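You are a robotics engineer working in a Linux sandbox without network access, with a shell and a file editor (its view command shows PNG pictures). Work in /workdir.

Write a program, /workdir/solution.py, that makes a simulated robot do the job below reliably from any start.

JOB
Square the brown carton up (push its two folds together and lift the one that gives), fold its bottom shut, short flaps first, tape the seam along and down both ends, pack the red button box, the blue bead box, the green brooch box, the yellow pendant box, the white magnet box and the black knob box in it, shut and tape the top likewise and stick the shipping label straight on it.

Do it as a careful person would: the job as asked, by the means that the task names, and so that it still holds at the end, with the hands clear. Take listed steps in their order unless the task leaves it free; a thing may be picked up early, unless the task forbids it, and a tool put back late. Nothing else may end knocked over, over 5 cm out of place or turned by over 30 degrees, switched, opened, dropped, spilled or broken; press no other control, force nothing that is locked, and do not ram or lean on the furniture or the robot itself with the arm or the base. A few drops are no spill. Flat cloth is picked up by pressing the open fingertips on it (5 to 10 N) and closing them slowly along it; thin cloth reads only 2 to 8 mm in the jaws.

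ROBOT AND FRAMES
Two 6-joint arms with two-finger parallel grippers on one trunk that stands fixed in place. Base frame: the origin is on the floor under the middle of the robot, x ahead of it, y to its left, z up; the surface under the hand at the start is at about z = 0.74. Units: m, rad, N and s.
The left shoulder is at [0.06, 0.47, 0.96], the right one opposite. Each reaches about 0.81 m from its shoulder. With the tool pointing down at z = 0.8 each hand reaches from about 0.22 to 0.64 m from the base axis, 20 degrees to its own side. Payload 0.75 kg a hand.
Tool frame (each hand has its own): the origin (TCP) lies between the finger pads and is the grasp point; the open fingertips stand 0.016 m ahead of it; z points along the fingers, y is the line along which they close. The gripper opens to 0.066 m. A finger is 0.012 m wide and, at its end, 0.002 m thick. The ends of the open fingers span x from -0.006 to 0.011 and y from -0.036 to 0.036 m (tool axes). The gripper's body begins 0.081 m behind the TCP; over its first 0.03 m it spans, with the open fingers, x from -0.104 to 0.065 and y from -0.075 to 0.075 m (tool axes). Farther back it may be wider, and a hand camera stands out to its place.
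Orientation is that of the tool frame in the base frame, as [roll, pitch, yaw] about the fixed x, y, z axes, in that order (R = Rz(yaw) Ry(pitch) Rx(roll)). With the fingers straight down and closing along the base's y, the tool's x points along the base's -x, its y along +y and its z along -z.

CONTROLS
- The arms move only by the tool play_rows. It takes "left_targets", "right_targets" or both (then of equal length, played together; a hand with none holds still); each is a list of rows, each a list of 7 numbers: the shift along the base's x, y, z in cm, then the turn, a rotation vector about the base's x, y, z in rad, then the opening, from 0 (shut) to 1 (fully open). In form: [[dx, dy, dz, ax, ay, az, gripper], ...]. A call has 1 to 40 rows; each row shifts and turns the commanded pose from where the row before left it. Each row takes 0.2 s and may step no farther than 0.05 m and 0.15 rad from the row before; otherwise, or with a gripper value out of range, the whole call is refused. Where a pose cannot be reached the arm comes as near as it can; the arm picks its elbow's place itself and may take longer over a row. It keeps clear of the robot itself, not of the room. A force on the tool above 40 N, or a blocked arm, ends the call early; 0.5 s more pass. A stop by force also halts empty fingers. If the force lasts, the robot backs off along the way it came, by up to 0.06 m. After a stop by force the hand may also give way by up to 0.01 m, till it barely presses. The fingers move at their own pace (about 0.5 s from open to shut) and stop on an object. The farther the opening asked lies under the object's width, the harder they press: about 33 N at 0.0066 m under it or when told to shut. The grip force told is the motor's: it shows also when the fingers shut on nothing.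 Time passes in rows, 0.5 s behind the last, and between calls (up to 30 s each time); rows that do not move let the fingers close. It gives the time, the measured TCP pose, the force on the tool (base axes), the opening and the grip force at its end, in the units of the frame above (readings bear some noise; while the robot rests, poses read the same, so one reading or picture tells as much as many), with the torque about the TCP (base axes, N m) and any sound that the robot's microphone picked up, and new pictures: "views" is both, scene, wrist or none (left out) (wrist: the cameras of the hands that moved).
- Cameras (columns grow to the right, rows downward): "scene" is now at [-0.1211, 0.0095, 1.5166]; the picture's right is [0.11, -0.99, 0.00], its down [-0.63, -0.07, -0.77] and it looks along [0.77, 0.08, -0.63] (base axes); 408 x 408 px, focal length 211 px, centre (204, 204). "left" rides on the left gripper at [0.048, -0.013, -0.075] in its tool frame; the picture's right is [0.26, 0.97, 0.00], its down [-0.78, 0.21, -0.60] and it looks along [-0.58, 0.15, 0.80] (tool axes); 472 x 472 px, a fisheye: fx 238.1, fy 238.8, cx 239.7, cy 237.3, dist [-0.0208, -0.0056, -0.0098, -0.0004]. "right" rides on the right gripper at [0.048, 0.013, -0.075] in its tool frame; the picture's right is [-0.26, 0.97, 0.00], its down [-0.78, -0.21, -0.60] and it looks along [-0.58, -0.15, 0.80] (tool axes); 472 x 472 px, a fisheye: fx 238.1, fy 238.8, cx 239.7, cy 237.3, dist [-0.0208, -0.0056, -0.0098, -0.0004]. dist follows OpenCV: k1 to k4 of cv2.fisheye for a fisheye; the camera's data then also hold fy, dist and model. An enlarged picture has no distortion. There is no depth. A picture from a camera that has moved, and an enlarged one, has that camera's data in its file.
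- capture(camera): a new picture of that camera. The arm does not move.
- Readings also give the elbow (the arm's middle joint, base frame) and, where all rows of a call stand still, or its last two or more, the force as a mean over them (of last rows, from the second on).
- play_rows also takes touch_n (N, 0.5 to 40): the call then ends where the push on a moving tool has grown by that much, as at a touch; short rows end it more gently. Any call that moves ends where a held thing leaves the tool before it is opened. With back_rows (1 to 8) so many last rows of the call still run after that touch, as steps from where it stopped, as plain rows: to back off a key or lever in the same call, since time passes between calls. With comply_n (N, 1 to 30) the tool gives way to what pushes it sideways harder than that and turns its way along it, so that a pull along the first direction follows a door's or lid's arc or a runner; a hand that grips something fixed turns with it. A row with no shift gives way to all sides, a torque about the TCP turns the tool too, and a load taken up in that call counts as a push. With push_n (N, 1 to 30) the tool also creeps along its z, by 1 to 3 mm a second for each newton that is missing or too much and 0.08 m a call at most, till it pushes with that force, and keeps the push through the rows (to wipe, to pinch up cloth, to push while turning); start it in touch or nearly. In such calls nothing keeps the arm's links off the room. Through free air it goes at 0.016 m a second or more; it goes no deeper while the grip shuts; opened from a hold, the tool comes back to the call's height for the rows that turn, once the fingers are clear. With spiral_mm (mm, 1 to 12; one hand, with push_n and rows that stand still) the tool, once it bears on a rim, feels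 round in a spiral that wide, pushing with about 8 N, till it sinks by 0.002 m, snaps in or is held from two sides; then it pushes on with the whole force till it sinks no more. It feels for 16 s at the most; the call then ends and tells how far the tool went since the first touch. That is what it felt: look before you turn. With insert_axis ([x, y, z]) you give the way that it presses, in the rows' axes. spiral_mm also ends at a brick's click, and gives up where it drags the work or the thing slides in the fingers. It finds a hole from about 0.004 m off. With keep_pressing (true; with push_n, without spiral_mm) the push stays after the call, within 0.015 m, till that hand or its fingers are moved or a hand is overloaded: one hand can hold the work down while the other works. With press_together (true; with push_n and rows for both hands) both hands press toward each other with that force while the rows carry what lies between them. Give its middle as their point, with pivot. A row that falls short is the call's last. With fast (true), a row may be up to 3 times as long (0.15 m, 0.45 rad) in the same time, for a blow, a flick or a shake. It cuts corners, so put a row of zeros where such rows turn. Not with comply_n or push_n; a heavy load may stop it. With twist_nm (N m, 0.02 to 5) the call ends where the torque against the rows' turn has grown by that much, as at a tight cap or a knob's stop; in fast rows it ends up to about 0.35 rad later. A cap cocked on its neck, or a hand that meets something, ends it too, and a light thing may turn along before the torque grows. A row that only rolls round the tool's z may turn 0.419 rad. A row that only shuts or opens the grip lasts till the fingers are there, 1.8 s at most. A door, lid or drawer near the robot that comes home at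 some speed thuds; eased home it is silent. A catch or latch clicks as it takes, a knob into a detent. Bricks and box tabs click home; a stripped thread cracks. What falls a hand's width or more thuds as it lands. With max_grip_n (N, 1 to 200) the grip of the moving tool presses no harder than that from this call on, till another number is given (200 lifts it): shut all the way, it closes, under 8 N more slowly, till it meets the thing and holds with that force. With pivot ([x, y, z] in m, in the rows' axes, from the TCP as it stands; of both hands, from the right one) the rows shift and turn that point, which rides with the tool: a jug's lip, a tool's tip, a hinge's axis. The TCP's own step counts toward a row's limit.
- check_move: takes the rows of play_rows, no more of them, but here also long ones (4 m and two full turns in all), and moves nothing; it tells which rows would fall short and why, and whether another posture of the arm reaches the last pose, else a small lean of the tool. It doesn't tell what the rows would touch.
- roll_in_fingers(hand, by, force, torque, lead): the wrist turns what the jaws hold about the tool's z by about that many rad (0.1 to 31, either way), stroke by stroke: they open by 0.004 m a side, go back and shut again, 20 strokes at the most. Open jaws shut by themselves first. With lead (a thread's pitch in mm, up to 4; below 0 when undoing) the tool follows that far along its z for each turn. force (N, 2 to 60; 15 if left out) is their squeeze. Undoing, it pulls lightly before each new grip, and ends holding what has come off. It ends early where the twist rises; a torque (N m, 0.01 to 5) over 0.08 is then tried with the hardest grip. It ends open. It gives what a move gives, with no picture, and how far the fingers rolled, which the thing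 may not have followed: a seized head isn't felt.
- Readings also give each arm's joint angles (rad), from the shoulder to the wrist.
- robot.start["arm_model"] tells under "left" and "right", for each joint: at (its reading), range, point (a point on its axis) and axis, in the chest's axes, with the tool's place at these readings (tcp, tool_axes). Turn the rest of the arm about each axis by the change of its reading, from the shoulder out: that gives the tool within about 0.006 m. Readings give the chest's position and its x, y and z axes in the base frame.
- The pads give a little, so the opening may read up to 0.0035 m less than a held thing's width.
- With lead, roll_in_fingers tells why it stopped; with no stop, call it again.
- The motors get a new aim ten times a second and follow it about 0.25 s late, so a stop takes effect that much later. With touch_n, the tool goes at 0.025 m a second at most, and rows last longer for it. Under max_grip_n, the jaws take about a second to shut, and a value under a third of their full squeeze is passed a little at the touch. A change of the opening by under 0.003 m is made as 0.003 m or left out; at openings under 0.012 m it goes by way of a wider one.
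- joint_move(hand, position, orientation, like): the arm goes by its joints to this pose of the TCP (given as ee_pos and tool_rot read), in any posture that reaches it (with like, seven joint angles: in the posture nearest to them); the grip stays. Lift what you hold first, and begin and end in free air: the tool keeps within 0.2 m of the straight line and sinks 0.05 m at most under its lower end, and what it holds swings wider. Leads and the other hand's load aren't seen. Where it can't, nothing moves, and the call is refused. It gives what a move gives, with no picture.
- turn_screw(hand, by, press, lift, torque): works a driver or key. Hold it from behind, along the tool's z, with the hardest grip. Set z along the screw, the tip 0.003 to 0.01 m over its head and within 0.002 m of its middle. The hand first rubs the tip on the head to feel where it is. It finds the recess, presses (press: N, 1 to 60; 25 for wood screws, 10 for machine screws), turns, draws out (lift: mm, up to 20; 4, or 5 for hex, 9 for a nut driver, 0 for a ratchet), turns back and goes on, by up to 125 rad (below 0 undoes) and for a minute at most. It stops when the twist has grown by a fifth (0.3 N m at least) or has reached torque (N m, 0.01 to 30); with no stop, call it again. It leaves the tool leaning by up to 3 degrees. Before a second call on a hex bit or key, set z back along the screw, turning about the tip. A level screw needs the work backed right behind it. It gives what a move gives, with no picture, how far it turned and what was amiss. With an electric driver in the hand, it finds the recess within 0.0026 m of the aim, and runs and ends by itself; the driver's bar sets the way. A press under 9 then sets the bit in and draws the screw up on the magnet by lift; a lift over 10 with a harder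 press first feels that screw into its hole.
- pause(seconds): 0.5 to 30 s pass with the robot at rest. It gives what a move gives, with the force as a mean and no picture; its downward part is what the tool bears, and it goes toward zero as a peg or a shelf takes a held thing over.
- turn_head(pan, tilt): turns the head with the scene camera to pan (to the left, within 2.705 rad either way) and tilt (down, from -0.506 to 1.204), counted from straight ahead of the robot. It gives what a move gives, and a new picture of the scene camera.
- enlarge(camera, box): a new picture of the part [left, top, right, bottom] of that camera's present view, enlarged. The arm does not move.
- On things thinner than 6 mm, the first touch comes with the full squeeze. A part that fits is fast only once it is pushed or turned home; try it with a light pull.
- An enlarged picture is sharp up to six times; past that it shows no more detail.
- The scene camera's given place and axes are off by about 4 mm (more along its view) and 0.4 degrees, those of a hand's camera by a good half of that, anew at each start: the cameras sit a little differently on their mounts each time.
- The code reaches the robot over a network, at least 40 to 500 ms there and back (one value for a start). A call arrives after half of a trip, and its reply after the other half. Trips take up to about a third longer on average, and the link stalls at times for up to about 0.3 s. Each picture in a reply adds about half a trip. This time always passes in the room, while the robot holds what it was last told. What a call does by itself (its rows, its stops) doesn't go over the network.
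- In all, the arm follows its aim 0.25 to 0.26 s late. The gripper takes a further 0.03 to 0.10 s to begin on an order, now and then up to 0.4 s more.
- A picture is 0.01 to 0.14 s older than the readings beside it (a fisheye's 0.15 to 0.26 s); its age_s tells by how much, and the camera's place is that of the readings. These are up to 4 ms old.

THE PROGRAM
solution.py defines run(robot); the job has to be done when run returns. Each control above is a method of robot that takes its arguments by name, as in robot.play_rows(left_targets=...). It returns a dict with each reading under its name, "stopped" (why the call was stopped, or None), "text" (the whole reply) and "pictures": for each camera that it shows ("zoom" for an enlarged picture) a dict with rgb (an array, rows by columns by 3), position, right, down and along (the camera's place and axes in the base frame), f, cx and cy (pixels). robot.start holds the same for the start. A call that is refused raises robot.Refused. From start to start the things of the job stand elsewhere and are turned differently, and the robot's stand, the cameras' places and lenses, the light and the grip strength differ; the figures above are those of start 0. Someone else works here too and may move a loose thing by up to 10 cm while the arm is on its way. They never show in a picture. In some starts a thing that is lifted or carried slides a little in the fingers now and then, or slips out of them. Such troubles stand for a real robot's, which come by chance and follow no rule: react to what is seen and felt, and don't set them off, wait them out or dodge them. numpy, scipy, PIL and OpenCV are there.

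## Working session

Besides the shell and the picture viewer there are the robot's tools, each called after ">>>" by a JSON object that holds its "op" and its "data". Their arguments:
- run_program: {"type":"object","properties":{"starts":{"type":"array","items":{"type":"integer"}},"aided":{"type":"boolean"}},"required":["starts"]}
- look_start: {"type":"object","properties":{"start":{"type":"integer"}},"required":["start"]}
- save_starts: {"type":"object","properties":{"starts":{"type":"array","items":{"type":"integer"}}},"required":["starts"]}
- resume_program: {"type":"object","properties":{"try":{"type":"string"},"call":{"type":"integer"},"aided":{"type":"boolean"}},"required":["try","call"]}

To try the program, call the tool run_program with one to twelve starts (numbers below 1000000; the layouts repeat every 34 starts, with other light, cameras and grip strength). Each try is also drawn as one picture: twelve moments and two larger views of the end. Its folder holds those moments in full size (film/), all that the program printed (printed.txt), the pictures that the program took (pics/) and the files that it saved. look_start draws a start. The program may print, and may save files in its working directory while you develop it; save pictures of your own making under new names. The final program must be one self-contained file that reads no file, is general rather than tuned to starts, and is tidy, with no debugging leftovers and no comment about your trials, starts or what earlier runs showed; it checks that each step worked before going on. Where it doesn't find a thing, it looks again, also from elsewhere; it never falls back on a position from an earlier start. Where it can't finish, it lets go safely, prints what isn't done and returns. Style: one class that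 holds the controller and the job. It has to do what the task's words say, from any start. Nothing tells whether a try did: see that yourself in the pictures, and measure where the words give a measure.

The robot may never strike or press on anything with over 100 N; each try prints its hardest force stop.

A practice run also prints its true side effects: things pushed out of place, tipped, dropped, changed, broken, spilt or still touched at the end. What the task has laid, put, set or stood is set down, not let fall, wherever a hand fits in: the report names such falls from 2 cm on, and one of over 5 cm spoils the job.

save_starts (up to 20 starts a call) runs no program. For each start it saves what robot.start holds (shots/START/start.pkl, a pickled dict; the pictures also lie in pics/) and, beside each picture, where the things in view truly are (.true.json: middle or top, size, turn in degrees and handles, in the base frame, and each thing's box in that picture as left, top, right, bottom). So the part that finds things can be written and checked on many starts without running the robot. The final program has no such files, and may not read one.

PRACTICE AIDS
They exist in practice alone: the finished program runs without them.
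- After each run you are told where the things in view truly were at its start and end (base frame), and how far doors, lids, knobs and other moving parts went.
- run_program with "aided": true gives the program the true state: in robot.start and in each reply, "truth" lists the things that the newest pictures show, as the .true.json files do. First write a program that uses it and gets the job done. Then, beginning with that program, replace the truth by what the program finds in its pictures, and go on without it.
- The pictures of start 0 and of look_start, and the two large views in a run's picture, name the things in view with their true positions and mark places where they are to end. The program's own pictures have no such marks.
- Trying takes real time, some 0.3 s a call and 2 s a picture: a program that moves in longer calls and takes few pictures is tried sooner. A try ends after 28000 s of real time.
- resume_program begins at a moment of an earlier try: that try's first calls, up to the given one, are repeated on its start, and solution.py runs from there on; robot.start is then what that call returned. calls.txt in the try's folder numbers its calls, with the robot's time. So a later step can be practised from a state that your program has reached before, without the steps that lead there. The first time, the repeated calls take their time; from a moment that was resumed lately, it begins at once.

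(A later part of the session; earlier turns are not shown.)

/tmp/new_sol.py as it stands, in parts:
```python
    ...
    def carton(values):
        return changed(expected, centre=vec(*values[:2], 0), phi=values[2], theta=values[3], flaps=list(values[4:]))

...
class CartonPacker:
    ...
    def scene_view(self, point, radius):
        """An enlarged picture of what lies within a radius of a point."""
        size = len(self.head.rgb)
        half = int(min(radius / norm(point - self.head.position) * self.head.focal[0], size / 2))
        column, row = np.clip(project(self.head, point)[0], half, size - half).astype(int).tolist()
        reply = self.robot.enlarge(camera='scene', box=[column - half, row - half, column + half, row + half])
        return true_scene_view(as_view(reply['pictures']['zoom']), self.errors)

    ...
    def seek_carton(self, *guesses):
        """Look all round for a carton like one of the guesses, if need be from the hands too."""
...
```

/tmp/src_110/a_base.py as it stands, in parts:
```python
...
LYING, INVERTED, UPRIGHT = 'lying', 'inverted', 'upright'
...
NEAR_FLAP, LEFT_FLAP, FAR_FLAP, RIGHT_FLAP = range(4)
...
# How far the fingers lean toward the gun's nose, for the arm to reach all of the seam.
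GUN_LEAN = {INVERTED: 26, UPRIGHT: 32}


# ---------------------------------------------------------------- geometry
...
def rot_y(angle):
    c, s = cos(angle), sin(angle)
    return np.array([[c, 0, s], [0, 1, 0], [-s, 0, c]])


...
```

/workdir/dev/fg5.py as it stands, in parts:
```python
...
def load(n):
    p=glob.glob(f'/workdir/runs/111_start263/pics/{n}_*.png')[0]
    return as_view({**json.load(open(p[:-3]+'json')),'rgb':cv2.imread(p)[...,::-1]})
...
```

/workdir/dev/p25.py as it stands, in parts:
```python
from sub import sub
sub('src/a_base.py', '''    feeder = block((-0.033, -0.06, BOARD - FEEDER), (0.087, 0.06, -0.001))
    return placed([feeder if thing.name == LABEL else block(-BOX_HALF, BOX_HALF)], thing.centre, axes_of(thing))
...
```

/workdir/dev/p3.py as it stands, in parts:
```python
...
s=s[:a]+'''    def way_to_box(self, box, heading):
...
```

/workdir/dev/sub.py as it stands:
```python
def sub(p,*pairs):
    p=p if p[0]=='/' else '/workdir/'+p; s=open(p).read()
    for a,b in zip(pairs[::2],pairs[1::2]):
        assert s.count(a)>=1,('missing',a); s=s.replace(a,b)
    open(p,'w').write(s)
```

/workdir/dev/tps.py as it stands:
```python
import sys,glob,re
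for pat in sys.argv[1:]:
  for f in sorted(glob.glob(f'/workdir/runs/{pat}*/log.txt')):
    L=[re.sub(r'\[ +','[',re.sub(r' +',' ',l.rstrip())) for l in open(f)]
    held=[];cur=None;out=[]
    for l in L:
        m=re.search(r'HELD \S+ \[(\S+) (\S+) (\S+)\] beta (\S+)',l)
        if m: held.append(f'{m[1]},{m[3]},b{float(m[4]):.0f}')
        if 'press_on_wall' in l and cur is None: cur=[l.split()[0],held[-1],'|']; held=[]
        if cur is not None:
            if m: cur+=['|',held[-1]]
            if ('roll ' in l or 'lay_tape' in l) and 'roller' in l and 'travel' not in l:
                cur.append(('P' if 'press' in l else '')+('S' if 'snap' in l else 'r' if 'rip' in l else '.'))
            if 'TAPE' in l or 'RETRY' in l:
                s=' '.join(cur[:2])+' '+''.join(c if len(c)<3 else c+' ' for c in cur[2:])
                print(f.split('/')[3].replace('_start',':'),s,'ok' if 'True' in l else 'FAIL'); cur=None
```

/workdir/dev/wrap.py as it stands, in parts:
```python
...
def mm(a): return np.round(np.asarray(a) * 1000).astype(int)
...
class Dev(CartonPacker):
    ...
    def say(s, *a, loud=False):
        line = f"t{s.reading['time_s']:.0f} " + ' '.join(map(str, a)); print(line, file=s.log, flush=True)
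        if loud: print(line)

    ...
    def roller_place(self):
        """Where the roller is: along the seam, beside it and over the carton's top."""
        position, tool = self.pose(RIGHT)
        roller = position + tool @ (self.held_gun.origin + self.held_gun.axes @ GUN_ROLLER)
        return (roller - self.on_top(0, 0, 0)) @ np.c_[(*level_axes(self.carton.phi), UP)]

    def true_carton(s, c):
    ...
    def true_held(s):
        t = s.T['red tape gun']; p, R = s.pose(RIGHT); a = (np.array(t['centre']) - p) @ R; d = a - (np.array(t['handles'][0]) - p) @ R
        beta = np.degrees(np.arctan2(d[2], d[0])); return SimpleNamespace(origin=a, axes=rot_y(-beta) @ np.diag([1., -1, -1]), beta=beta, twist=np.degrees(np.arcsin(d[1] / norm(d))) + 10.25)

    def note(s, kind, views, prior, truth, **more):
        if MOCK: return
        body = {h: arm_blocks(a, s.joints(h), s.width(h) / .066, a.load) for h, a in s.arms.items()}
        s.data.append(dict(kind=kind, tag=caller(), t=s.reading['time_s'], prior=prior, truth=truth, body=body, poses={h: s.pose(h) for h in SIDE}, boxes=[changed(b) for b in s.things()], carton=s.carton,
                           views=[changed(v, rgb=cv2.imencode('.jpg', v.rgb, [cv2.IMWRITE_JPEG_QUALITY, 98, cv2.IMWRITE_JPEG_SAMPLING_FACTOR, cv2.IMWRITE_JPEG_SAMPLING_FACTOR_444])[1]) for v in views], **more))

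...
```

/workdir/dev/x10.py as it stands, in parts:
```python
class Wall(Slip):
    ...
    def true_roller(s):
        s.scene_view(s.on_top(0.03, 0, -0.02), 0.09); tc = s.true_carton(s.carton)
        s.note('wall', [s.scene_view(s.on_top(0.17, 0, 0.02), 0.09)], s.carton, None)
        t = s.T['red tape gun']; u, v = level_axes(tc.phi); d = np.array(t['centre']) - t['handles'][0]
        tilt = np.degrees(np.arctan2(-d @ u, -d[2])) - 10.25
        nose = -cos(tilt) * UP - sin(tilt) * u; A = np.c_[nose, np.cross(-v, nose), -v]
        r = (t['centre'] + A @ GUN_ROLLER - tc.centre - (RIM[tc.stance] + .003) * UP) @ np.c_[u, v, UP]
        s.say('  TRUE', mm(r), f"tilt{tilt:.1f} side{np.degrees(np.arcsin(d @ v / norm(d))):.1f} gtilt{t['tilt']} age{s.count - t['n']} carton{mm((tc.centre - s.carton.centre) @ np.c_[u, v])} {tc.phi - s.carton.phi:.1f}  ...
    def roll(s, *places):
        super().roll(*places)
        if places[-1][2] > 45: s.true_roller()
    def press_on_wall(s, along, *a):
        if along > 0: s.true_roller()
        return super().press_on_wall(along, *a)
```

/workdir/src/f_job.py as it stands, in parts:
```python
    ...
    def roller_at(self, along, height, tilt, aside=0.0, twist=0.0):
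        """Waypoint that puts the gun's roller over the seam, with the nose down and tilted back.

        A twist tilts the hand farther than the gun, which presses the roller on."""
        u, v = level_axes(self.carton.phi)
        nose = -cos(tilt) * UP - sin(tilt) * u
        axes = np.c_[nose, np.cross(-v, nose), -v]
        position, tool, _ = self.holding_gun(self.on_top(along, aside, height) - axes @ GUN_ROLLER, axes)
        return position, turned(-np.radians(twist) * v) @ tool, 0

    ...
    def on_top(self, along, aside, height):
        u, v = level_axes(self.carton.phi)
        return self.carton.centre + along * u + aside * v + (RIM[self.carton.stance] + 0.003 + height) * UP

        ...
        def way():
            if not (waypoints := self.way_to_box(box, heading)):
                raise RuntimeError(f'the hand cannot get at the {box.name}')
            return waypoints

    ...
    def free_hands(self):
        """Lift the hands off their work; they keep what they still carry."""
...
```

```bash
cd /workdir && python3 dev/tps.py 112; python3 dev/lg.py 112_start258 225 470 | grep -E "LOOK|RETRY|STOP|==|hold_top|shut_end|free_hands" | cut -c1-165; sed -n 179,302p src/f_job.py
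```

```text
112:256 t380 40,12,b30 |P.P.P.r..Sr.|44,20,b40 ..PrP.P...S FAIL
112:256 t570 38,12,b29 |PrP.P....Sr...P.P.P..rS FAIL
112:256 t754 39,12,b30 |P.PrP..r.rr.|43,18,b33 .PrP.P..rS ok
112:256 t1291 36,18,b33 |P.PrP.Sr.rr.|39,21,b39 .P.P.P...S FAIL
112:256 t1472 35,15,b35 |PrPSP.Sr.rr.|38,20,b43 ..Pr.SS ok
112:258 t387 41,14,b32 |P.P.P..... FAIL
112:258 t532 40,13,b29 |P.P.P..... FAIL
112:258 t674 41,13,b30 |P.P.P.......|48,22,b42 .P.P.P.... FAIL
112:260 t342 37,11,b27 |PrP.rr.rr.|38,11,b30 .Pr.rS ok
112:260 t768 36,14,b33 |Prrr.rr.|37,14,b36 .Pr.rS ok
112:264 t301 37,10,b27 |Prrr.rr.|38,11,b29 S FAIL
112:264 t436 38,9,b27 |Prrr.rr..PrrrS ok
112:267 t376 38,12,b32 |PrP.P.rr.rrS FAIL
t255 LOOK fold_flaps:1423/find_carton inv [388 -10] phi81 th88 f[12 84 41 87] q0.23 off [-27 0] err[2 3] 1 -2 inv tf[20 87 37 84] tilt[2 1 5]
t259 LOOK shift_carton:1462/approach_carton inv [388 -9] phi81 th88 f[12 84 41 87] q0.23 off [0 1] err[2 4] 1 -2 inv tf[20 87 37 84] tilt[2 1 5]
t267 LOOK shift_carton:1469/find_carton inv [398 -14] phi90 th88 f[12 84 41 87] q0.23 off [6 -5] err[2 3] 2 -2 inv tf[19 87 36 84] tilt[2 1 5]
t271 LOOK shift_carton:1462/approach_carton inv [397 -14] phi90 th88 f[12 84 41 87] q0.23 off [-1 0] err[1 3] 2 -2 inv tf[19 87 36 84] tilt[2 1 5]
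t283 LOOK shift_carton:1469/find_carton inv [418 -3] phi149 th88 f[12 84 41 87] q0.16 off [6 2] err[1 6] 1 -1 inv tf[18 83 27 85] tilt[1 1 1]
t287 shut_end:1484/approach_carton l[462 97 1036] e[1 3 -2] F[-7 4 -1] w0.0 r[372 -99 1039] e[-2 1 -1] F[-6 -5 -2] w0.0
t287 LOOK shut_end:1484/approach_carton inv [418 -4] phi149 th88 f[12 84 41 87] q0.15 off [0 -1] err[1 6] 0 -1 inv tf[18 83 27 85] tilt[1 1 1]
t290 shut_end:1485/arrive l[454 82 980] e[-3 -3 -1] F[1 0 3] w0.0 r[378 -90 982] e[0 1 1] F[2 0 3] w0.0
t291 shut_end:1485/arrive l[459 85 982] e[2 1 1] F[-6 3 -2] w0.0
t294 shut_end:1488/push l[437 41 936] e[9 4 17] F[4 6 13] w0.0
t300 shut_end:1489/push r[409 -44 927] e[2 1 8] F[1 -1 11] w0.0
t302 shut_end:1490/move_both l[461 90 1029] e[2 1 3] F[-1 -1 -4] w0.0 r[377 -100 1025] e[2 -3 -2] F[7 5 -1] w0.0
t304 LOOK shut_end:1494/find_carton inv [400 -39] phi151 th88 f[43 86 36 86] q0.25 off [-19 -35] err[-1 4] 1 -2 inv tf[43 86 36 86] tilt[1 1 1]
t304 == 6 lay_tape real 481
t310 LOOK shift_carton:1462/approach_carton inv [400 -39] phi151 th88 f[43 86 36 86] q0.24 off [0 0] err[-1 4] 1 -2 inv tf[43 86 36 86] tilt[1 1 1]
t320 LOOK shift_carton:1469/find_carton inv [415 -7] phi154 th88 f[43 86 36 86] q0.23 off [3 -3] err[-1 5] 1 -1 inv tf[42 87 35 86] tilt[1 1 1]
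t327 LOOK tape gun [575 -371 781] -1 q0.32 off [1 0 0] err [1 5 0]
t368 LOOK lay_tape:1712/approach_carton inv [415 -7] phi154 th88 f[43 86 36 86] q0.23 off [0 0] err[-1 5] 1 -1 inv tf[42 87 35 86] tilt[1 1 1]
t379 hold_top:1697/travel l[342 24 1002] e[-4 -3 -7] F[0 0 3]
t380 hold_top:1698/arrive l[345 27 990] e[0 0 1] F[0 -2 5]
t382 hold_top:1699/push l[348 26 929] e[3 -1 11] F[-3 0 14]
t405 hold_top:1697/travel l[489 30 1007] e[-4 0 1] F[-11 6 -2] w0.0
t406 hold_top:1698/arrive l[493 31 985] e[1 0 -1] F[2 -1 2] w0.0
t408 hold_top:1699/push l[501 26 983] e[9 -5 68] F[1 -1 1] w0.0
t408 STOP hold_top:1699/push stopped in row 9 (left hand): the force on the tool passed its limit at 41 N (the readings [0.55 0.74 0.95 0.94 1.14 -1.54]
t408 RETRY stopped in row 9 (left hand): the force on the tool passed its limit at 41 N (the readings ['lay_tape:1732', 'hold_top:1699']
t410 free_hands:2042/push l[501 26 983] e[0 0 0] F[2 -2 2] w0.0
t411 free_hands:2047/grip l[502 27 982] e[1 1 -1] F[-5 3 0] w20.3
t413 free_hands:2050/move l[502 27 1064] e[1 1 -9] F[-13 7 -4] w19.9
t414 free_hands:2050/move l[500 24 1074] e[-1 -1 1] F[-13 7 -4] w19.9
t415 free_hands:2042/push r[494 -44 1087] e[3 -2 5] F[-2 0 -5] w21.8 roller[-8 0 2] q5 0.71
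t418 free_hands:2050/move r[496 -44 1160] e[5 -2 -12] F[-9 -7 -10] w21.8 roller[-11 -3 76] q5 0.91
t419 free_hands:2050/move r[434 -95 1172] e[1 2 0] F[9 6 0] w21.8 roller[20 -77 86] q5 0.86
t424 LOOK attempt:2074/seek_carton inv [408 78] phi126 th86 f[37 84 7 82] q0.22 off [-8 85] err[-1 4] 1 -2 inv tf[44 88 9 82] tilt[4 3 12]
t453 LOOK shift_carton:1462/approach_carton inv [408 78] phi126 th86 f[37 84 7 82] q0.20 off [0 0] err[-1 4] 1 -2 inv tf[44 88 9 84] tilt[4 3 12]
t464 LOOK shift_carton:1469/find_carton inv [415 -7] phi152 th86 f[37 84 7 82] q0.16 off [2 -1] err[-1 6] 1 -2 inv tf[43 88 17 85] tilt[1 1 1]
    def fold_flaps(self):
        """With the far flap held, fold the short flaps down and lay the far flap over them.

        The left hand grips the near flap so deep that its inner finger holds the left flap down,
        and leans it over both short flaps while the right hand goes from the right to the far flap.
        The right hand then holds the carton down, as it may cling to the left hand's finger."""
        if not self.holds_card(RIGHT):
            self.straighten_flaps()
        self.crease_left_flap()
        phi, rest = self.carton.phi, min(15, self.carton.flaps[NEAR_FLAP])
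        u, v = level_axes(phi)
        hinge = self.on_flap(NEAR_FLAP, 0, 0, -CARD)
        grip, tool, _ = tip(hinge + 0.068 * u + 0.002 * (UP - v), aim(phi + 180, 47), 0)
        edge = grip + FLAP * (cos(rest) * UP + sin(rest) * v)
        self.arrive(left=(edge + 0.035 * UP + 0.03 * u, tool, 0.6))
        self.push(left=[(edge - 0.018 * UP + 0.02 * u, None, 0.6), (grip + 0.05 * UP + 0.015 * u, None, 0.5)])
        if self.short_by(LEFT) > 0.012:
            raise RuntimeError('the left hand does not get over the near flap')
        self.push(left=[(grip + 0.025 * UP, None, 0.45), (grip, None, 0.45)])
        self.pinch_card(LEFT)
        self.withdraw(RIGHT, 0.6)

        def near(angle):
            swing = turned(np.radians(angle) * u)
            return hinge + swing @ (grip - hinge), swing @ tool, 0

        def right(angle, radius, off=0.0, aside=-0.025):
            return tip(self.on_flap(RIGHT_FLAP, angle, radius, off + 0.003, aside), aim(phi, 45), 0.4)

        def far(angle, radius, off=0.0):
            flare = FLAP * sin(max(0, -angle))
            return tip(self.on_flap(FAR_FLAP, max(0, angle), radius, off + flare + 0.004, -0.048), aim(phi, 45), 0)

        self.travel(right=right(0, 0.12, 0.04))
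        self.arrive(right=right(0, 0.055, 0.025))
        self.push(right=[right(angle, 0.055 - min(angle, 75) / 4400) for angle in range(0, 106, 15)]
                  + [right(105, 0.038, 0, 0.015)])
        self.push(left=[near(angle) for angle in np.linspace(10, 44, 5)])
        self.move(right=[right(60, 0.05, 0.02, 0.015), right(20, 0.09, 0.04, 0.015)], step=0.015)
        behind = far(min(rest, 0), 0.055, 0.022)
        self.arrive(right=[(behind[0] + lift * UP - back * u, *behind[1:])
                           for lift, back in ((0.065, 0.09), (0.045, 0.03), (0, 0))])
        self.push(right=[far(angle, 0.055 - max(angle, 0) / 9000) for angle in np.linspace(min(rest, 0), 100, 10)])
        felt_down = self.short_by(RIGHT) < 0.021
        self.push(left=[near(angle) for angle in (38, 30, 20)])
        self.grip(LEFT, 0.4)
        self.move(left=(near(20)[0] + turned(np.radians(20) * u) @ (0.1 * UP + 0.04 * u), None, None))
        self.move(right=[far(angle, 0.05, 0.005) for angle in (75, 45, 25)] + [far(15, 0.1, 0.03)])
        self.carton = changed(self.carton, flaps=[20, 85, 47, 85])
        self.step_aside(LEFT, RIGHT)
        self.find_carton(flap_slack=50)
        if not (self.short_flaps_held() or felt_down and self.carton.flaps[LEFT_FLAP] > 65):
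            raise RuntimeError('the far flap does not stay over the short flaps')

    def carton_at(self, spot, phi, leeway):
        return norm(self.carton.centre - spot) < 0.015 * leeway and abs(self.carton.phi - phi) < 5 * leeway

    def shift_carton(self, spot, phi, leeway=1):
        """Slide the standing carton to a spot and turn it, as far at a time as the hands reach.

        They hold two opposite corners, or the short flaps while the top is open."""
        def fingers(t, off, lift=0.0):
            heading = self.carton.phi + t * (phi - self.carton.phi)
            u, v = level_axes(heading)
            middle = (self.carton.centre + t * (spot - self.carton.centre)
                      + (RIM[self.carton.stance] - 0.032 + lift) * UP)
            if top_open:
                return [(middle + s * LENGTH / 2 * u - 0.02 * v + (0.08 + lift) * UP,
                         aim(heading - 90, 20 + 80 * stretch), 0.7 * (off > 0)) for s in (1, -1)]
            corner = (LENGTH / 2 + lift) * u + WIDTH / 2 * diagonal * v + (off - 0.033) * unit(u + diagonal * v)
            return [tip(middle + s * corner,
                        turned(stretch * vec(-s, -1, 0)) @ aim(heading + 90 + 90 * s - 45 * diagonal, 25), 1)
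                    for s in (1, -1)]

        def within_reach(t):
            return all(self.ease_at(hand, *place[:2]) > least
                       for off, lift, least in ((0, 0, 0.2), (0.035, 0, 0), (0.04, 0.04, 0.2))
                       for hand, place in zip(SIDE, fingers(t, off, lift)))

        top_open = self.carton.stance == UPRIGHT and max(self.carton.flaps) < 15
        for _ in range(5):
            if self.carton_at(spot, phi, leeway):
                return
            ways = []
            for stretch, diagonal in product((0, 0.25), (1, -1)):
                ways.append((list(takewhile(within_reach, np.linspace(0, 1, 9))), stretch, diagonal))
            way, stretch, diagonal = max(ways, key=lambda entry: len(entry[0]))
            if len(way) < 2:
                break
            self.approach_carton(lambda: fingers(0, 0.04, 0.04))
            self.arrive(*fingers(0, 0.03))
            self.push_both([fingers(t, -0.004) for t in 3 * top_open * [0] + way])
            self.move_both([fingers(way[-1], 0.035), fingers(way[-1], 0.04, 0.04)])
            self.carton = changed(self.carton, centre=self.carton.centre + way[-1] * (spot - self.carton.centre),
                                  phi=self.carton.phi + way[-1] * (phi - self.carton.phi))
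            self.step_aside(LEFT, RIGHT)
            self.find_carton()
        raise RuntimeError('the carton does not go to its place')

    def shut_end(self):
        """Fold the short flaps in, turn the carton for taping and crease both long flaps down.

        The far one goes first, so that the hand on it keeps the carton from sliding."""
        def fingers(angle, radius, off=0.0):
            phi = self.carton.phi
            return (tip(self.on_flap(FAR_FLAP, angle, radius, off, 0.005), aim(phi + 135, 47), 0),
                    tip(self.on_flap(NEAR_FLAP, angle, radius, off, -0.005), aim(phi - 55, 45), 0))

        if not self.short_flaps_held():
            self.fold_flaps()
        self.shift_carton(self.spot, TAPING_HEADING)
        self.approach_carton(lambda: fingers(10, 0.11, 0.04))
        self.arrive(*fingers(10, 0.055, 0.02))
        far, near = zip(*[fingers(angle, 0.055 - angle / 6400) for angle in range(15, 91, 15)],
                        fingers(90, 0.041, -0.008))
        self.push(left=list(far))
        self.push(right=list(near), hold=10)
        self.move_both([fingers(75, 0.045), fingers(55, 0.05), fingers(35, 0.06, 0.02), fingers(20, 0.09, 0.05)],
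                       step=0.015)
        self.carton = changed(self.carton, flaps=[47, 87, 47, 87])
        self.step_aside(LEFT, RIGHT)
        self.find_carton(flap_slack=35)
        if min(self.carton.flaps[NEAR_FLAP], self.carton.flaps[FAR_FLAP]) < 36:
            raise RuntimeError('the long flaps do not fold')
```

```bash
cd /workdir && python3 - <<'EOF'
import glob,re
o=[]
for f in sorted(glob.glob('runs/09[4-9]*/log.txt')+glob.glob('runs/1*/log.txt')):
    for l in open(f):
        if re.search(r'LOOK shut_end:\d+/find_carton',l) and 'tf[' in l:
            e=[int(x) for x in re.search(r' f\[([^\]]*)\]',l)[1].split()]; t=[int(x) for x in re.search(r'tf\[([^\]]*)\]',l)[1].split()]
            off=[int(x) for x in re.search(r'off \[([^\]]*)\]',l)[1].split()]
            o.append((min(e[0],e[2]),min(t[0],t[2]),round((off[0]**2+off[1]**2)**.5)))
print(len(o),' '.join('%d/%d/%d'%x for x in sorted(o)[:60]))
EOF
for n in 263 264 265 266 267; do echo "== $n"; grep -E "SLIP|FALLEN|PLAN|thud|RETRY|STOP" runs/112_start$n/log.txt | sed -E 's/ +/ /g; s/\[ /[/g' | cut -c1-135 | head -14; done; sed -n 838,862p src/f_job.py; sed -n 174,178p src/f_job.py
```

```text
130 26/23/33 28/27/32 36/36/40 45/46/2 46/44/12 46/47/1 46/48/1 46/48/1 46/48/1 46/48/1 46/48/1 46/48/1 46/48/1 46/48/2 46/48/2 46/48/2 46/48/3 46/48/3 46/48/4 46/48/7 46/49/3 46/49/9 47/48/0 47/48/0 47/48/0 47/48/0 47/48/0 47/48/0 47/48/0 47/48/1 47/48/1 47/48/1 47/48/1 47/48/1 47/48/1 47/48/1 47/48/1 47/48/1 47/48/1 47/48/1 47/48/1 47/48/1 47/48/2 47/48/2 47/48/2 47/48/2 47/48/2 47/48/3 47/48/3 47/48/3 47/48/4 47/48/4 47/48/6 47/49/1 48/47/1 48/48/0 48/48/0 48/48/0 48/48/0 48/48/1
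== 263
t322 STOP fetch_gun:1566/travel stopped in row 5 (right hand): the held thing left the tool; the commanded pose is now the [0.48 0.11 2
t322 RETRY stopped in row 5 (right hand): the held thing left the tool; the commanded pose is now the ['lay_tape:1710', 'fetch_gun:1566
t360 FALLEN tape gun [448 -325 778] phi3 up[0. 0. 1.] q59 true [446 -324 781] 0 cpu16
t395 FALLEN tape gun [445 -323 783] phi2 up[-0. 0. 1.] q172 true [446 -324 781] 0 cpu37
t436 SLIP inverted fetch_gun:1566/travel 18 26
t443 RETRY the held thing left the tool ['lay_tape:1710', 'fetch_gun:1566']
t452 STOP free_hands:2050/move stopped in row 4 (right hand): the held thing left the tool; the commanded pose is now the [0.18 -0.15 1
t516 RETRY the tape gun cannot be found ['lay_tape:1710', 'fetch_gun:1555']
== 264
t342 SLIP inverted lay_tape:1740/arrive 3 8
t345 RETRY the held thing left the tool ['lay_tape:1740', 'arrive:919']
== 265
t322 SLIP inverted lay_tape:1719/move 2 9
t325 lay_tape:1719/move r[546 -87 1111] e[-1 2 8] F[2 0 4] w0.0 roller[-146 -47 20] q5 0.75 heard: thud, thud
t325 RETRY the held thing left the tool ['lay_tape:1719', 'move:906']
t353 FALLEN tape gun [244 -178 793] phi90 up[0.1 1. 0.1] q12 cpu21
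t392 FALLEN tape gun [224 -89 820] phi272 up[0.2 1. -0. ] q-8 cpu35
t439 FALLEN tape gun [610 -31 771] phi280 up[0. -0.1 1. ] q61 true [646 -102 772] 4 cpu57
t439 PLAN none
t485 PLAN none
t485 RETRY the tape gun has slipped out and cannot be taken up again ['lay_tape:1710', 'fetch_gun:1551']
t499 PLAN none
t499 PLAN none
t499 RETRY the tape gun has slipped out and cannot be taken up again ['lay_tape:1710', 'fetch_gun:1551']
== 266
t147 STOP crack_open:1240/push stopped in row 3 (left hand): the force on the tool passed its limit at 41 N (the readings [0.45 0.41 2.
t321 SLIP inverted lay_tape:1712/approach_carton 1 3
t328 lay_tape:1712/approach_carton r[506 -176 1127] e[1 1 2] F[-7 -2 -2] w0.0 roller[-143 -108 34] q5 0.68 heard: thud
t328 RETRY the held thing left the tool ['lay_tape:1712', 'approach_carton:1158']
t368 FALLEN tape gun [663 -258 773] phi133 up[0.1 -0.1 -1. ] q23 cpu16
t404 FALLEN tape gun [668 -258 768] phi132 up[0. -0.1 -1. ] q135 true [670 -255 769] 173 cpu37
t404 PLAN none
t449 PLAN none
t449 RETRY the tape gun has slipped out and cannot be taken up again ['lay_tape:1710', 'fetch_gun:1551']
t462 PLAN none
t462 PLAN none
t462 RETRY the tape gun has slipped out and cannot be taken up again ['lay_tape:1710', 'fetch_gun:1551']
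== 267
t403 SLIP inverted lay_tape:1734/move 6 15
t407 RETRY the held thing left the tool ['lay_tape:1734', 'move:906']
t442 FALLEN tape gun [236 -287 795] phi263 up[0.3 -0.9 0.1] q3 true [277 65 877] 89 cpu36
t494 FALLEN tape gun [200 -248 847] phi270 up[0.1 1. 0. ] q10 cpu50
t541 FALLEN tape gun [200 -249 846] phi270 up[0.1 1. 0. ] q10 true [277 65 877] 89 cpu67
t589 FALLEN tape gun [425 9 791] phi-23 up[0.4 -0.9 0.1] q11 true [276 65 877] 89 cpu81
t589 PLAN none
t635 shift_carton:1465/move_both l[451 205 936] e[1 0 1] F[9 -6 -1] r[281 -106 934] e[1 -1 -1] F[3 7 -1] heard: thud
t638 PLAN none
t638 RETRY the tape gun has slipped out and cannot be taken up again ['lay_tape:1710', 'fetch_gun:1551']
t654 PLAN none
t654 PLAN none
t654 RETRY the tape gun has slipped out and cannot be taken up again ['lay_tape:1710', 'fetch_gun:1551']
        """Up, unless an empty hand gets much clearer of the things by drawing back along its fingers."""
        arm, obstacles = self.arms[hand], self.obstacles()
        up, back = (sum(self.fitness(hand, (arm.position + distance * way, arm.axes, arm.opening), obstacles, 0.015)
                        for distance in (0.03, 0.06, 0.09)) for way in (UP, -arm.axes[:, 2]))
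        return -arm.axes[:, 2] if back > up + 0.8 and not arm.load else UP

    def free_hands(self):
        """Lift the hands off their work; they keep what they still carry."""
        for hand, arm in self.arms.items():
            with suppress(RuntimeError):
                self.push(**{hand: (*self.pose(hand), None)})
            if self.width(hand) < 0.015 and (self.held_box if hand == LEFT else self.held_gun):
                self.note_loss(hand)
            with suppress(RuntimeError):
                if not arm.load:
                    self.grip(hand, min(1, self.width(hand) / FULL_OPENING + 0.3))
            for shift in (0.09 * self.way_out(hand), 0.08 * arm.laden * self.inward(hand)):
                with suppress(RuntimeError):
                    self.move(**{hand: (arm.position + shift, None, None)}, step=0.015)
        for hand in SIDE:
            with suppress(RuntimeError):
                self.step_aside(hand)

    def note_loss(self, hand):
        if hand == LEFT:
    def short_flaps_held(self):
        """Judged by three angles together, as the far flap then points at the camera and shades the others."""
        _, left, far, right = self.carton.flaps
        return far > 36 and left + far + right > 170
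```

```bash
cd /workdir && python3 - <<'EOF'
import pickle,cv2,numpy as np
ims=[]
for n in (263,264,265,266,267):
    D=pickle.load(open(f'runs/112_start{n}/data.pkl','rb'))
    E=[e for e in D if e['kind']=='fallen' and len(e['views'])==1][:3]+[[e for e in D if e['kind']=='fail'][-1]]*(n!=264)
    for e in E:
        im=cv2.resize(cv2.imdecode(e['views'][0].rgb,1)[...,::-1],(300,300),interpolation=cv2.INTER_AREA).copy(); cv2.putText(im,f"{n} t{e['t']:.0f} {e['kind']}",(3,14),0,.5,(0,255,255),2); ims.append(im)
ims+=[ims[0]*0]*(-len(ims)%4)
cv2.imwrite('v.png',np.vstack([np.hstack(ims[i:i+4]) for i in range(0,len(ims),4)]))
EOF
```

```text
(no output)
```

View /workdir/v.png

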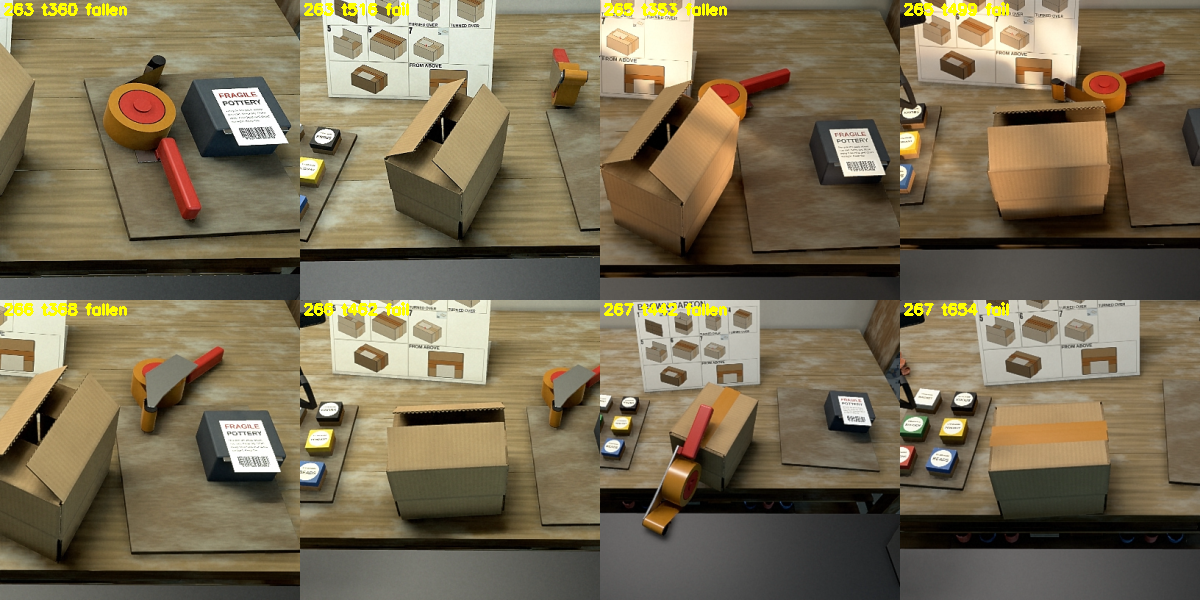

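```bash
cd /workdir/dev && cat > p28.py <<'EOF'
from sub import sub
sub('src/f_job.py','self.carton.flaps[FAR_FLAP]) < 36:','self.carton.flaps[FAR_FLAP]) < 42:',
'''        A twist tilts the hand farther than the gun, which presses the roller on."""''',
'''        A twist tilts the hand farther than the gun, which presses the roller on. A push on the nose
        tends to slew the gun in the jaws, so the nose is aimed a little the other way."""''',
'''axes = np.c_[nose, np.cross(-v, nose), -v]
''','''axes = np.c_[nose, np.cross(-v, nose), -v] @ rot_y(np.interp(tilt, (0, 50), SLEW))
''')
sub('src/a_base.py','''GUN_LEAN = {INVERTED: 26, UPRIGHT: 32}
''','''GUN_LEAN = {INVERTED: 26, UPRIGHT: 32}
SLEW = (0, 6)
''')
sub('dev/x10.py',"if places[-1][2] > 45: s.true_roller()","s.true_roller()",
"if along > 0: s.true_roller()","s.true_roller()",
"s.scene_view(s.on_top(0.03, 0, -0.02), 0.09); tc = s.true_carton(s.carton)\n        s.note('wall', [s.scene_view(s.on_top(0.17, 0, 0.02), 0.09)], s.carton, None)",
"s.scene_view(s.on_top(s.roller_place()[0], 0, 0.01), 0.09); tc = s.true_carton(s.carton); h = s.true_held()",
"""age{s.count - t['n']} carton{mm((tc.centre - s.carton.centre) @ np.c_[u, v])} {tc.phi - s.carton.phi:.1f} {tc.tilt}")""",
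"""age{s.count - t['n']} carton{mm((tc.centre - s.carton.centre) @ np.c_[u, v])} held{mm(h.origin)} b{h.beta:.0f} tw{h.twist:.0f}")""")
open('/workdir/dev/x10.py','a').write('''

class Strips(Wall):
    """lays one strip for each entry of TRIALS"""
    def lay_tape(s):
        for trial in TRIALS:
            globals().update(trial); s.say('TRIAL', trial)
            try: super().lay_tape()
            except RuntimeError: s.free_hands(); s.seek_carton(s.carton)
''')
EOF
python3 p28.py; cd ..; cat > dev/tw.py <<'EOF'
import sys,re
for r in sys.argv[1:]:
    print('==',r); o=''
    for l in open(f'/workdir/runs/{r}/log.txt'):
        l=re.sub(r'\[ +','[',re.sub(r' +',' ',l.rstrip()))
        m=re.search(r'/roll .* e(\[.*?\]).* w(\S+) roller(\[.*?\]) q5 (\S+)',l)
        if m: o=f"{'P' if 'press' in l else 'R'} e{m[1]} w{m[2]} {m[3]} q{m[4]} "+'S'*('snap' in l)+'r'*l.count('rip')
        elif 'TRUE' in l: print(o,'>',re.sub(r' age0| carton\[.*?\]','',l.split('TRUE ')[1])); o=''
        elif re.search('HELD|TAPE|RETRY|TRIAL|STOP',l): print(l[:70])
EOF
python3 -c "
import pickle; print(pickle.load(open('runs/112_start256/state6.pkl','rb'))['count'])"; ./mk.sh "LIMIT=1500; RESUME='112_start256'; FIRST=6; LAST=7; TRIES=2; CLASS='Strips'; DROPS=(); TRIALS=[dict(SLEW=(0,6)),dict(SLEW=(4,6))]" dev/keys.py dev/x3.py dev/x10.py
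```

```text
132
```

>>> {"op": "resume_program", "data": {"try": "112_start256", "call": 132, "aided": true}}

```text
start 256: the program ran to its end; ended at 619 s after 151 calls; force stops 0; side effects: tape gun is still touched; picture: runs/113_start256/film.png
truly, at the start (base frame, m): brown carton middle [0.39, -0.022, 0.742], turned -69.0 degrees; red button box middle [0.359, 0.305, 0.769], turned -88.0 degrees; brown carton inside top [0.351, -0.037, 0.818], turned -69.0 degrees; blue bead box middle [0.357, 0.211, 0.769], turned -95.0 degrees; green brooch box middle [0.449, 0.304, 0.769], turned -90.0 degrees; yellow pendant box middle [0.447, 0.21, 0.769], turned -88.0 degrees; white magnet box middle [0.538, 0.302, 0.769], turned -95.0 degrees; black knob box middle [0.537, 0.208, 0.769], turned -90.0 degrees; shipping label middle [0.449, -0.525, 0.827], turned -85.0 degrees; brown carton left bottom flap middle [0.302, -0.023, 0.748], turned to 0.0 degrees (shut 90.0, open 0.0); brown carton front bottom flap middle [0.31, -0.053, 0.742], turned to 0.0 degrees (shut 90.0, open 0.0); brown carton left wall middle [0.38, 0.006, 0.748], turned to 2.0 degrees (shut 90.0, open 0.0); brown carton back bottom flap middle [0.363, -0.193, 0.751], turned to 0.0 degrees (shut 90.0, open 0.0); brown carton back wall middle [0.443, -0.162, 0.751], turned to 178.0 degrees (shut 90.0, open 0.0); brown carton left top flap middle [0.457, 0.035, 0.748], turned to 0.0 degrees (shut 90.0, open 0.0); brown carton front top flap middle [0.471, 0.008, 0.742], turned to 0.0 degrees (shut 90.0, open 0.0)
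truly, at the end (base frame, m): brown carton middle [0.37, -0.086, 0.864], turned -26.0 degrees; red button box middle [0.359, 0.305, 0.769], turned -88.0 degrees; brown carton inside top [0.403, -0.017, 0.906], turned -26.0 degrees; blue bead box middle [0.357, 0.211, 0.769], turned -95.0 degrees; green brooch box middle [0.449, 0.304, 0.769], turned -90.0 degrees; yellow pendant box middle [0.447, 0.21, 0.769], turned -88.0 degrees; white magnet box middle [0.538, 0.302, 0.769], turned -95.0 degrees; black knob box middle [0.537, 0.208, 0.769], turned -90.0 degrees; shipping label middle [0.449, -0.525, 0.827], turned -85.0 degrees; red tape gun middle [0.496, -0.343, 1.065], turned 73.0 degrees; brown carton back bottom flap middle [0.424, 0.017, 0.912], turned to 90.3 degrees (shut 90.0, open 0.0); brown carton back wall middle [0.44, 0.051, 0.864], turned to 91.6 degrees (shut 90.0, open 0.0); brown carton left bottom flap middle [0.343, 0.012, 0.908], turned to 90.0 degrees (shut 90.0, open 0.0); brown carton right bottom flap middle [0.467, -0.046, 0.908], turned to 90.0 degrees (shut 90.0, open 0.0); brown carton front bottom flap middle [0.387, -0.051, 0.912], turned to 90.3 degrees (shut 90.0, open 0.0); brown carton left wall middle [0.309, 0.029, 0.864], turned to 88.4 degrees (shut 90.0, open 0.0)
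truly, parts that move: brown carton left bottom flap turns from 90 (shut) to 0 (open) degrees: 0 at the start, 0 to 108 on the way, 90 at the end; brown carton front bottom flap turns from 90 (shut) to 0 (open) degrees: 0 at the start, -0.2 to 90.3 on the way, 90.3 at the end; brown carton left wall turns from 90 (shut) to 0 (open) degrees: 2 at the start, 2 to 135 on the way, 88.4 at the end; brown carton back bottom flap turns from 90 (shut) to 0 (open) degrees: 0 at the start, -1.7 to 90.3 on the way, 90.3 at the end; brown carton back wall turns from 90 (shut) to 0 (open) degrees: 178 at the start, 45 to 178 on the way, 91.6 at the end; brown carton left top flap turns from 90 (shut) to 0 (open) degrees: 0 at the start, 0 to 0 on the way, 0 at the end; brown carton front top flap turns from 90 (shut) to 0 (open) degrees: 0 at the start, -1.1 to 1.3 on the way, 1.2 at the end; brown carton back top flap turns from 90 (shut) to 0 (open) degrees: 0 at the start, -1.3 to 4.7 on the way, 0.5 at the end
t617 END inv [405 -17] phi154 th88 f[90 90 90 90] tilt[1 1 0] age0 real 512
```

```bash
cd /workdir && python3 dev/tw.py $(ls runs | tail -1); python3 dev/tps.py 113
```

```text
== 113_start256
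t308 TRIAL {'SLEW': (0, 6)}
t332 HELD 21.9 [36 -17 27] beta 49.5
t353 HELD 22.1 [38 -17 14] beta 28.4
t362 HELD 21.3 [39 -17 13] beta 27.8
 > [-129 4 -48] tilt-2.4 side-0.5 gtilt89 held[41 -24 12] b27 tw0
P e[6 -7 1] w23.5 [-102 -2 -46] q0.59  > [-122 0 -53] tilt0.1 side0.1 gtilt90 held[39 -29 11] b27 tw-6
P e[8 -7 0] w24.1 [-93 -2 -44] q0.64  > [-121 0 -55] tilt-0.5 side-0.2 gtilt89 held[39 -30 11] b27 tw-9
P e[9 -7 0] w25.5 [-84 0 -39] q0.67  > [-121 1 -54] tilt-0.9 side-0.5 gtilt89 held[37 -32 10] b27 tw-12
R e[9 -8 -4] w26.2 [-77 -2 -26] q0.72 r > [-122 0 -45] tilt-1.3 side-1.3 gtilt87 held[35 -35 9] b26 tw-15
R e[0 1 1] w21.8 [-89 2 23] q0.72 r > [-89 3 15] tilt-8.4 side1.7 gtilt92 held[46 -26 14] b29 tw0
R e[2 -3 14] w24.8 [-7 -1 -2] q0.53 rrrr > [25 -7 11] tilt-25.2 side-0.5 gtilt88 held[46 -16 12] b26 tw11
R e[3 -5 18] w24.8 [66 -1 1] q0.28 rr > [100 -9 11] tilt-17.8 side0.0 gtilt90 held[45 -15 13] b26 tw11
t419 HELD 22.1 [45 -17 16] beta 30.6
 > [121 -8 -27] tilt57.5 side4.5 gtilt93 held[50 -23 21] b29 tw1
P e[-9 2 5] w25.2 [101 2 -5] q0.98 r > [122 -14 -38] tilt52.0 side1.5 gtilt98 held[56 -10 18] b25 tw13
P e[-8 2 4] w26.5 [96 3 -1] q0.99  > [123 -14 -42] tilt51.3 side0.5 gtilt99 held[57 -7 16] b24 tw16
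P e[-10 2 2] w27.5 [92 3 5] q1.01 r > [123 -13 -42] tilt52.4 side-0.7 gtilt99 held[59 -4 16] b23 tw18
R e[-12 3 3] w27.5 [92 3 5] q1.03  > [122 -13 -44] tilt54.8 side-0.7 gtilt100 held[59 -4 16] b23 tw18
R e[-12 3 2] w27.5 [90 3 -10] q1.04  > [123 -12 -60] tilt54.8 side-0.9 gtilt100 held[58 -4 16] b23 tw18
t458 TAPE True
t458 TRIAL {'SLEW': (4, 6)}
t494 HELD 21.9 [36 -17 25] beta 48.9
t514 HELD 22.5 [38 -17 13] beta 29.8
t522 HELD 21.9 [39 -17 13] beta 29.6
 > [-124 -7 -48] tilt-2.7 side2.5 gtilt93 held[41 -24 11] b28 tw0
P e[8 -9 1] w23.1 [-107 -3 -46] q0.61  > [-121 -11 -53] tilt0.4 side3.3 gtilt94 held[40 -27 11] b29 tw-6
P e[9 -9 -1] w24.1 [-97 -3 -45] q0.65  > [-121 -10 -55] tilt0.1 side3.9 gtilt94 held[38 -29 11] b29 tw-9
P e[10 -9 0] w24.8 [-91 -2 -42] q0.67  > [-121 -10 -56] tilt-0.3 side3.0 gtilt93 held[38 -31 10] b28 tw-11
R e[8 -8 -1] w25.2 [-87 -3 -28] q0.70 r > [-122 -10 -42] tilt-0.0 side2.5 gtilt92 held[36 -33 9] b28 tw-12
R e[1 0 1] w21.8 [-91 2 23] q0.72 r > [-87 -5 17] tilt-8.7 side4.9 gtilt95 held[44 -24 13] b30 tw1
R e[-1 -3 15] w24.5 [-8 -3 -2] q0.55 rrrr > [25 -17 11] tilt-23.5 side0.7 gtilt90 held[44 -16 10] b25 tw11
R e[0 -3 17] w24.5 [71 -2 1] q0.27 rr > [106 -20 11] tilt-17.0 side-0.0 gtilt90 held[44 -16 10] b24 tw11
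t579 HELD 22.0 [43 -17 14] beta 31.0
 > [127 -5 -23] tilt58.8 side4.7 gtilt93 held[49 -22 19] b30 tw0
P e[-8 3 3] w24.1 [101 2 -9] q0.95  > [121 -10 -36] tilt54.4 side1.9 gtilt97 held[54 -13 17] b26 tw11
P e[-9 2 -1] w25.2 [96 2 -4] q0.98 r > [121 -10 -37] tilt55.4 side1.8 gtilt98 held[54 -10 17] b26 tw12
P e[-10 3 -2] w25.8 [94 2 0] q1.00  > [121 -12 -38] tilt55.6 side1.3 gtilt99 held[56 -9 16] b26 tw14
R e[-12 3 0] w25.8 [94 3 -2] q1.00 r > [120 -11 -41] tilt56.9 side1.4 gtilt99 held[56 -8 16] b25 tw14
R e[-12 3 0] w25.8 [94 3 -18] q1.02  > [121 -11 -57] tilt56.7 side1.1 gtilt99 held[55 -8 15] b25 tw15
t617 TAPE True
113:256 t380 39,13,b28 |P.P.P.rr.rrr|45,16,b31 ..PrP.Pr..S ok
113:256 t540 39,13,b30 |P.P.P.rr.rr.|43,14,b31 ..P.PrP.r.S ok
```

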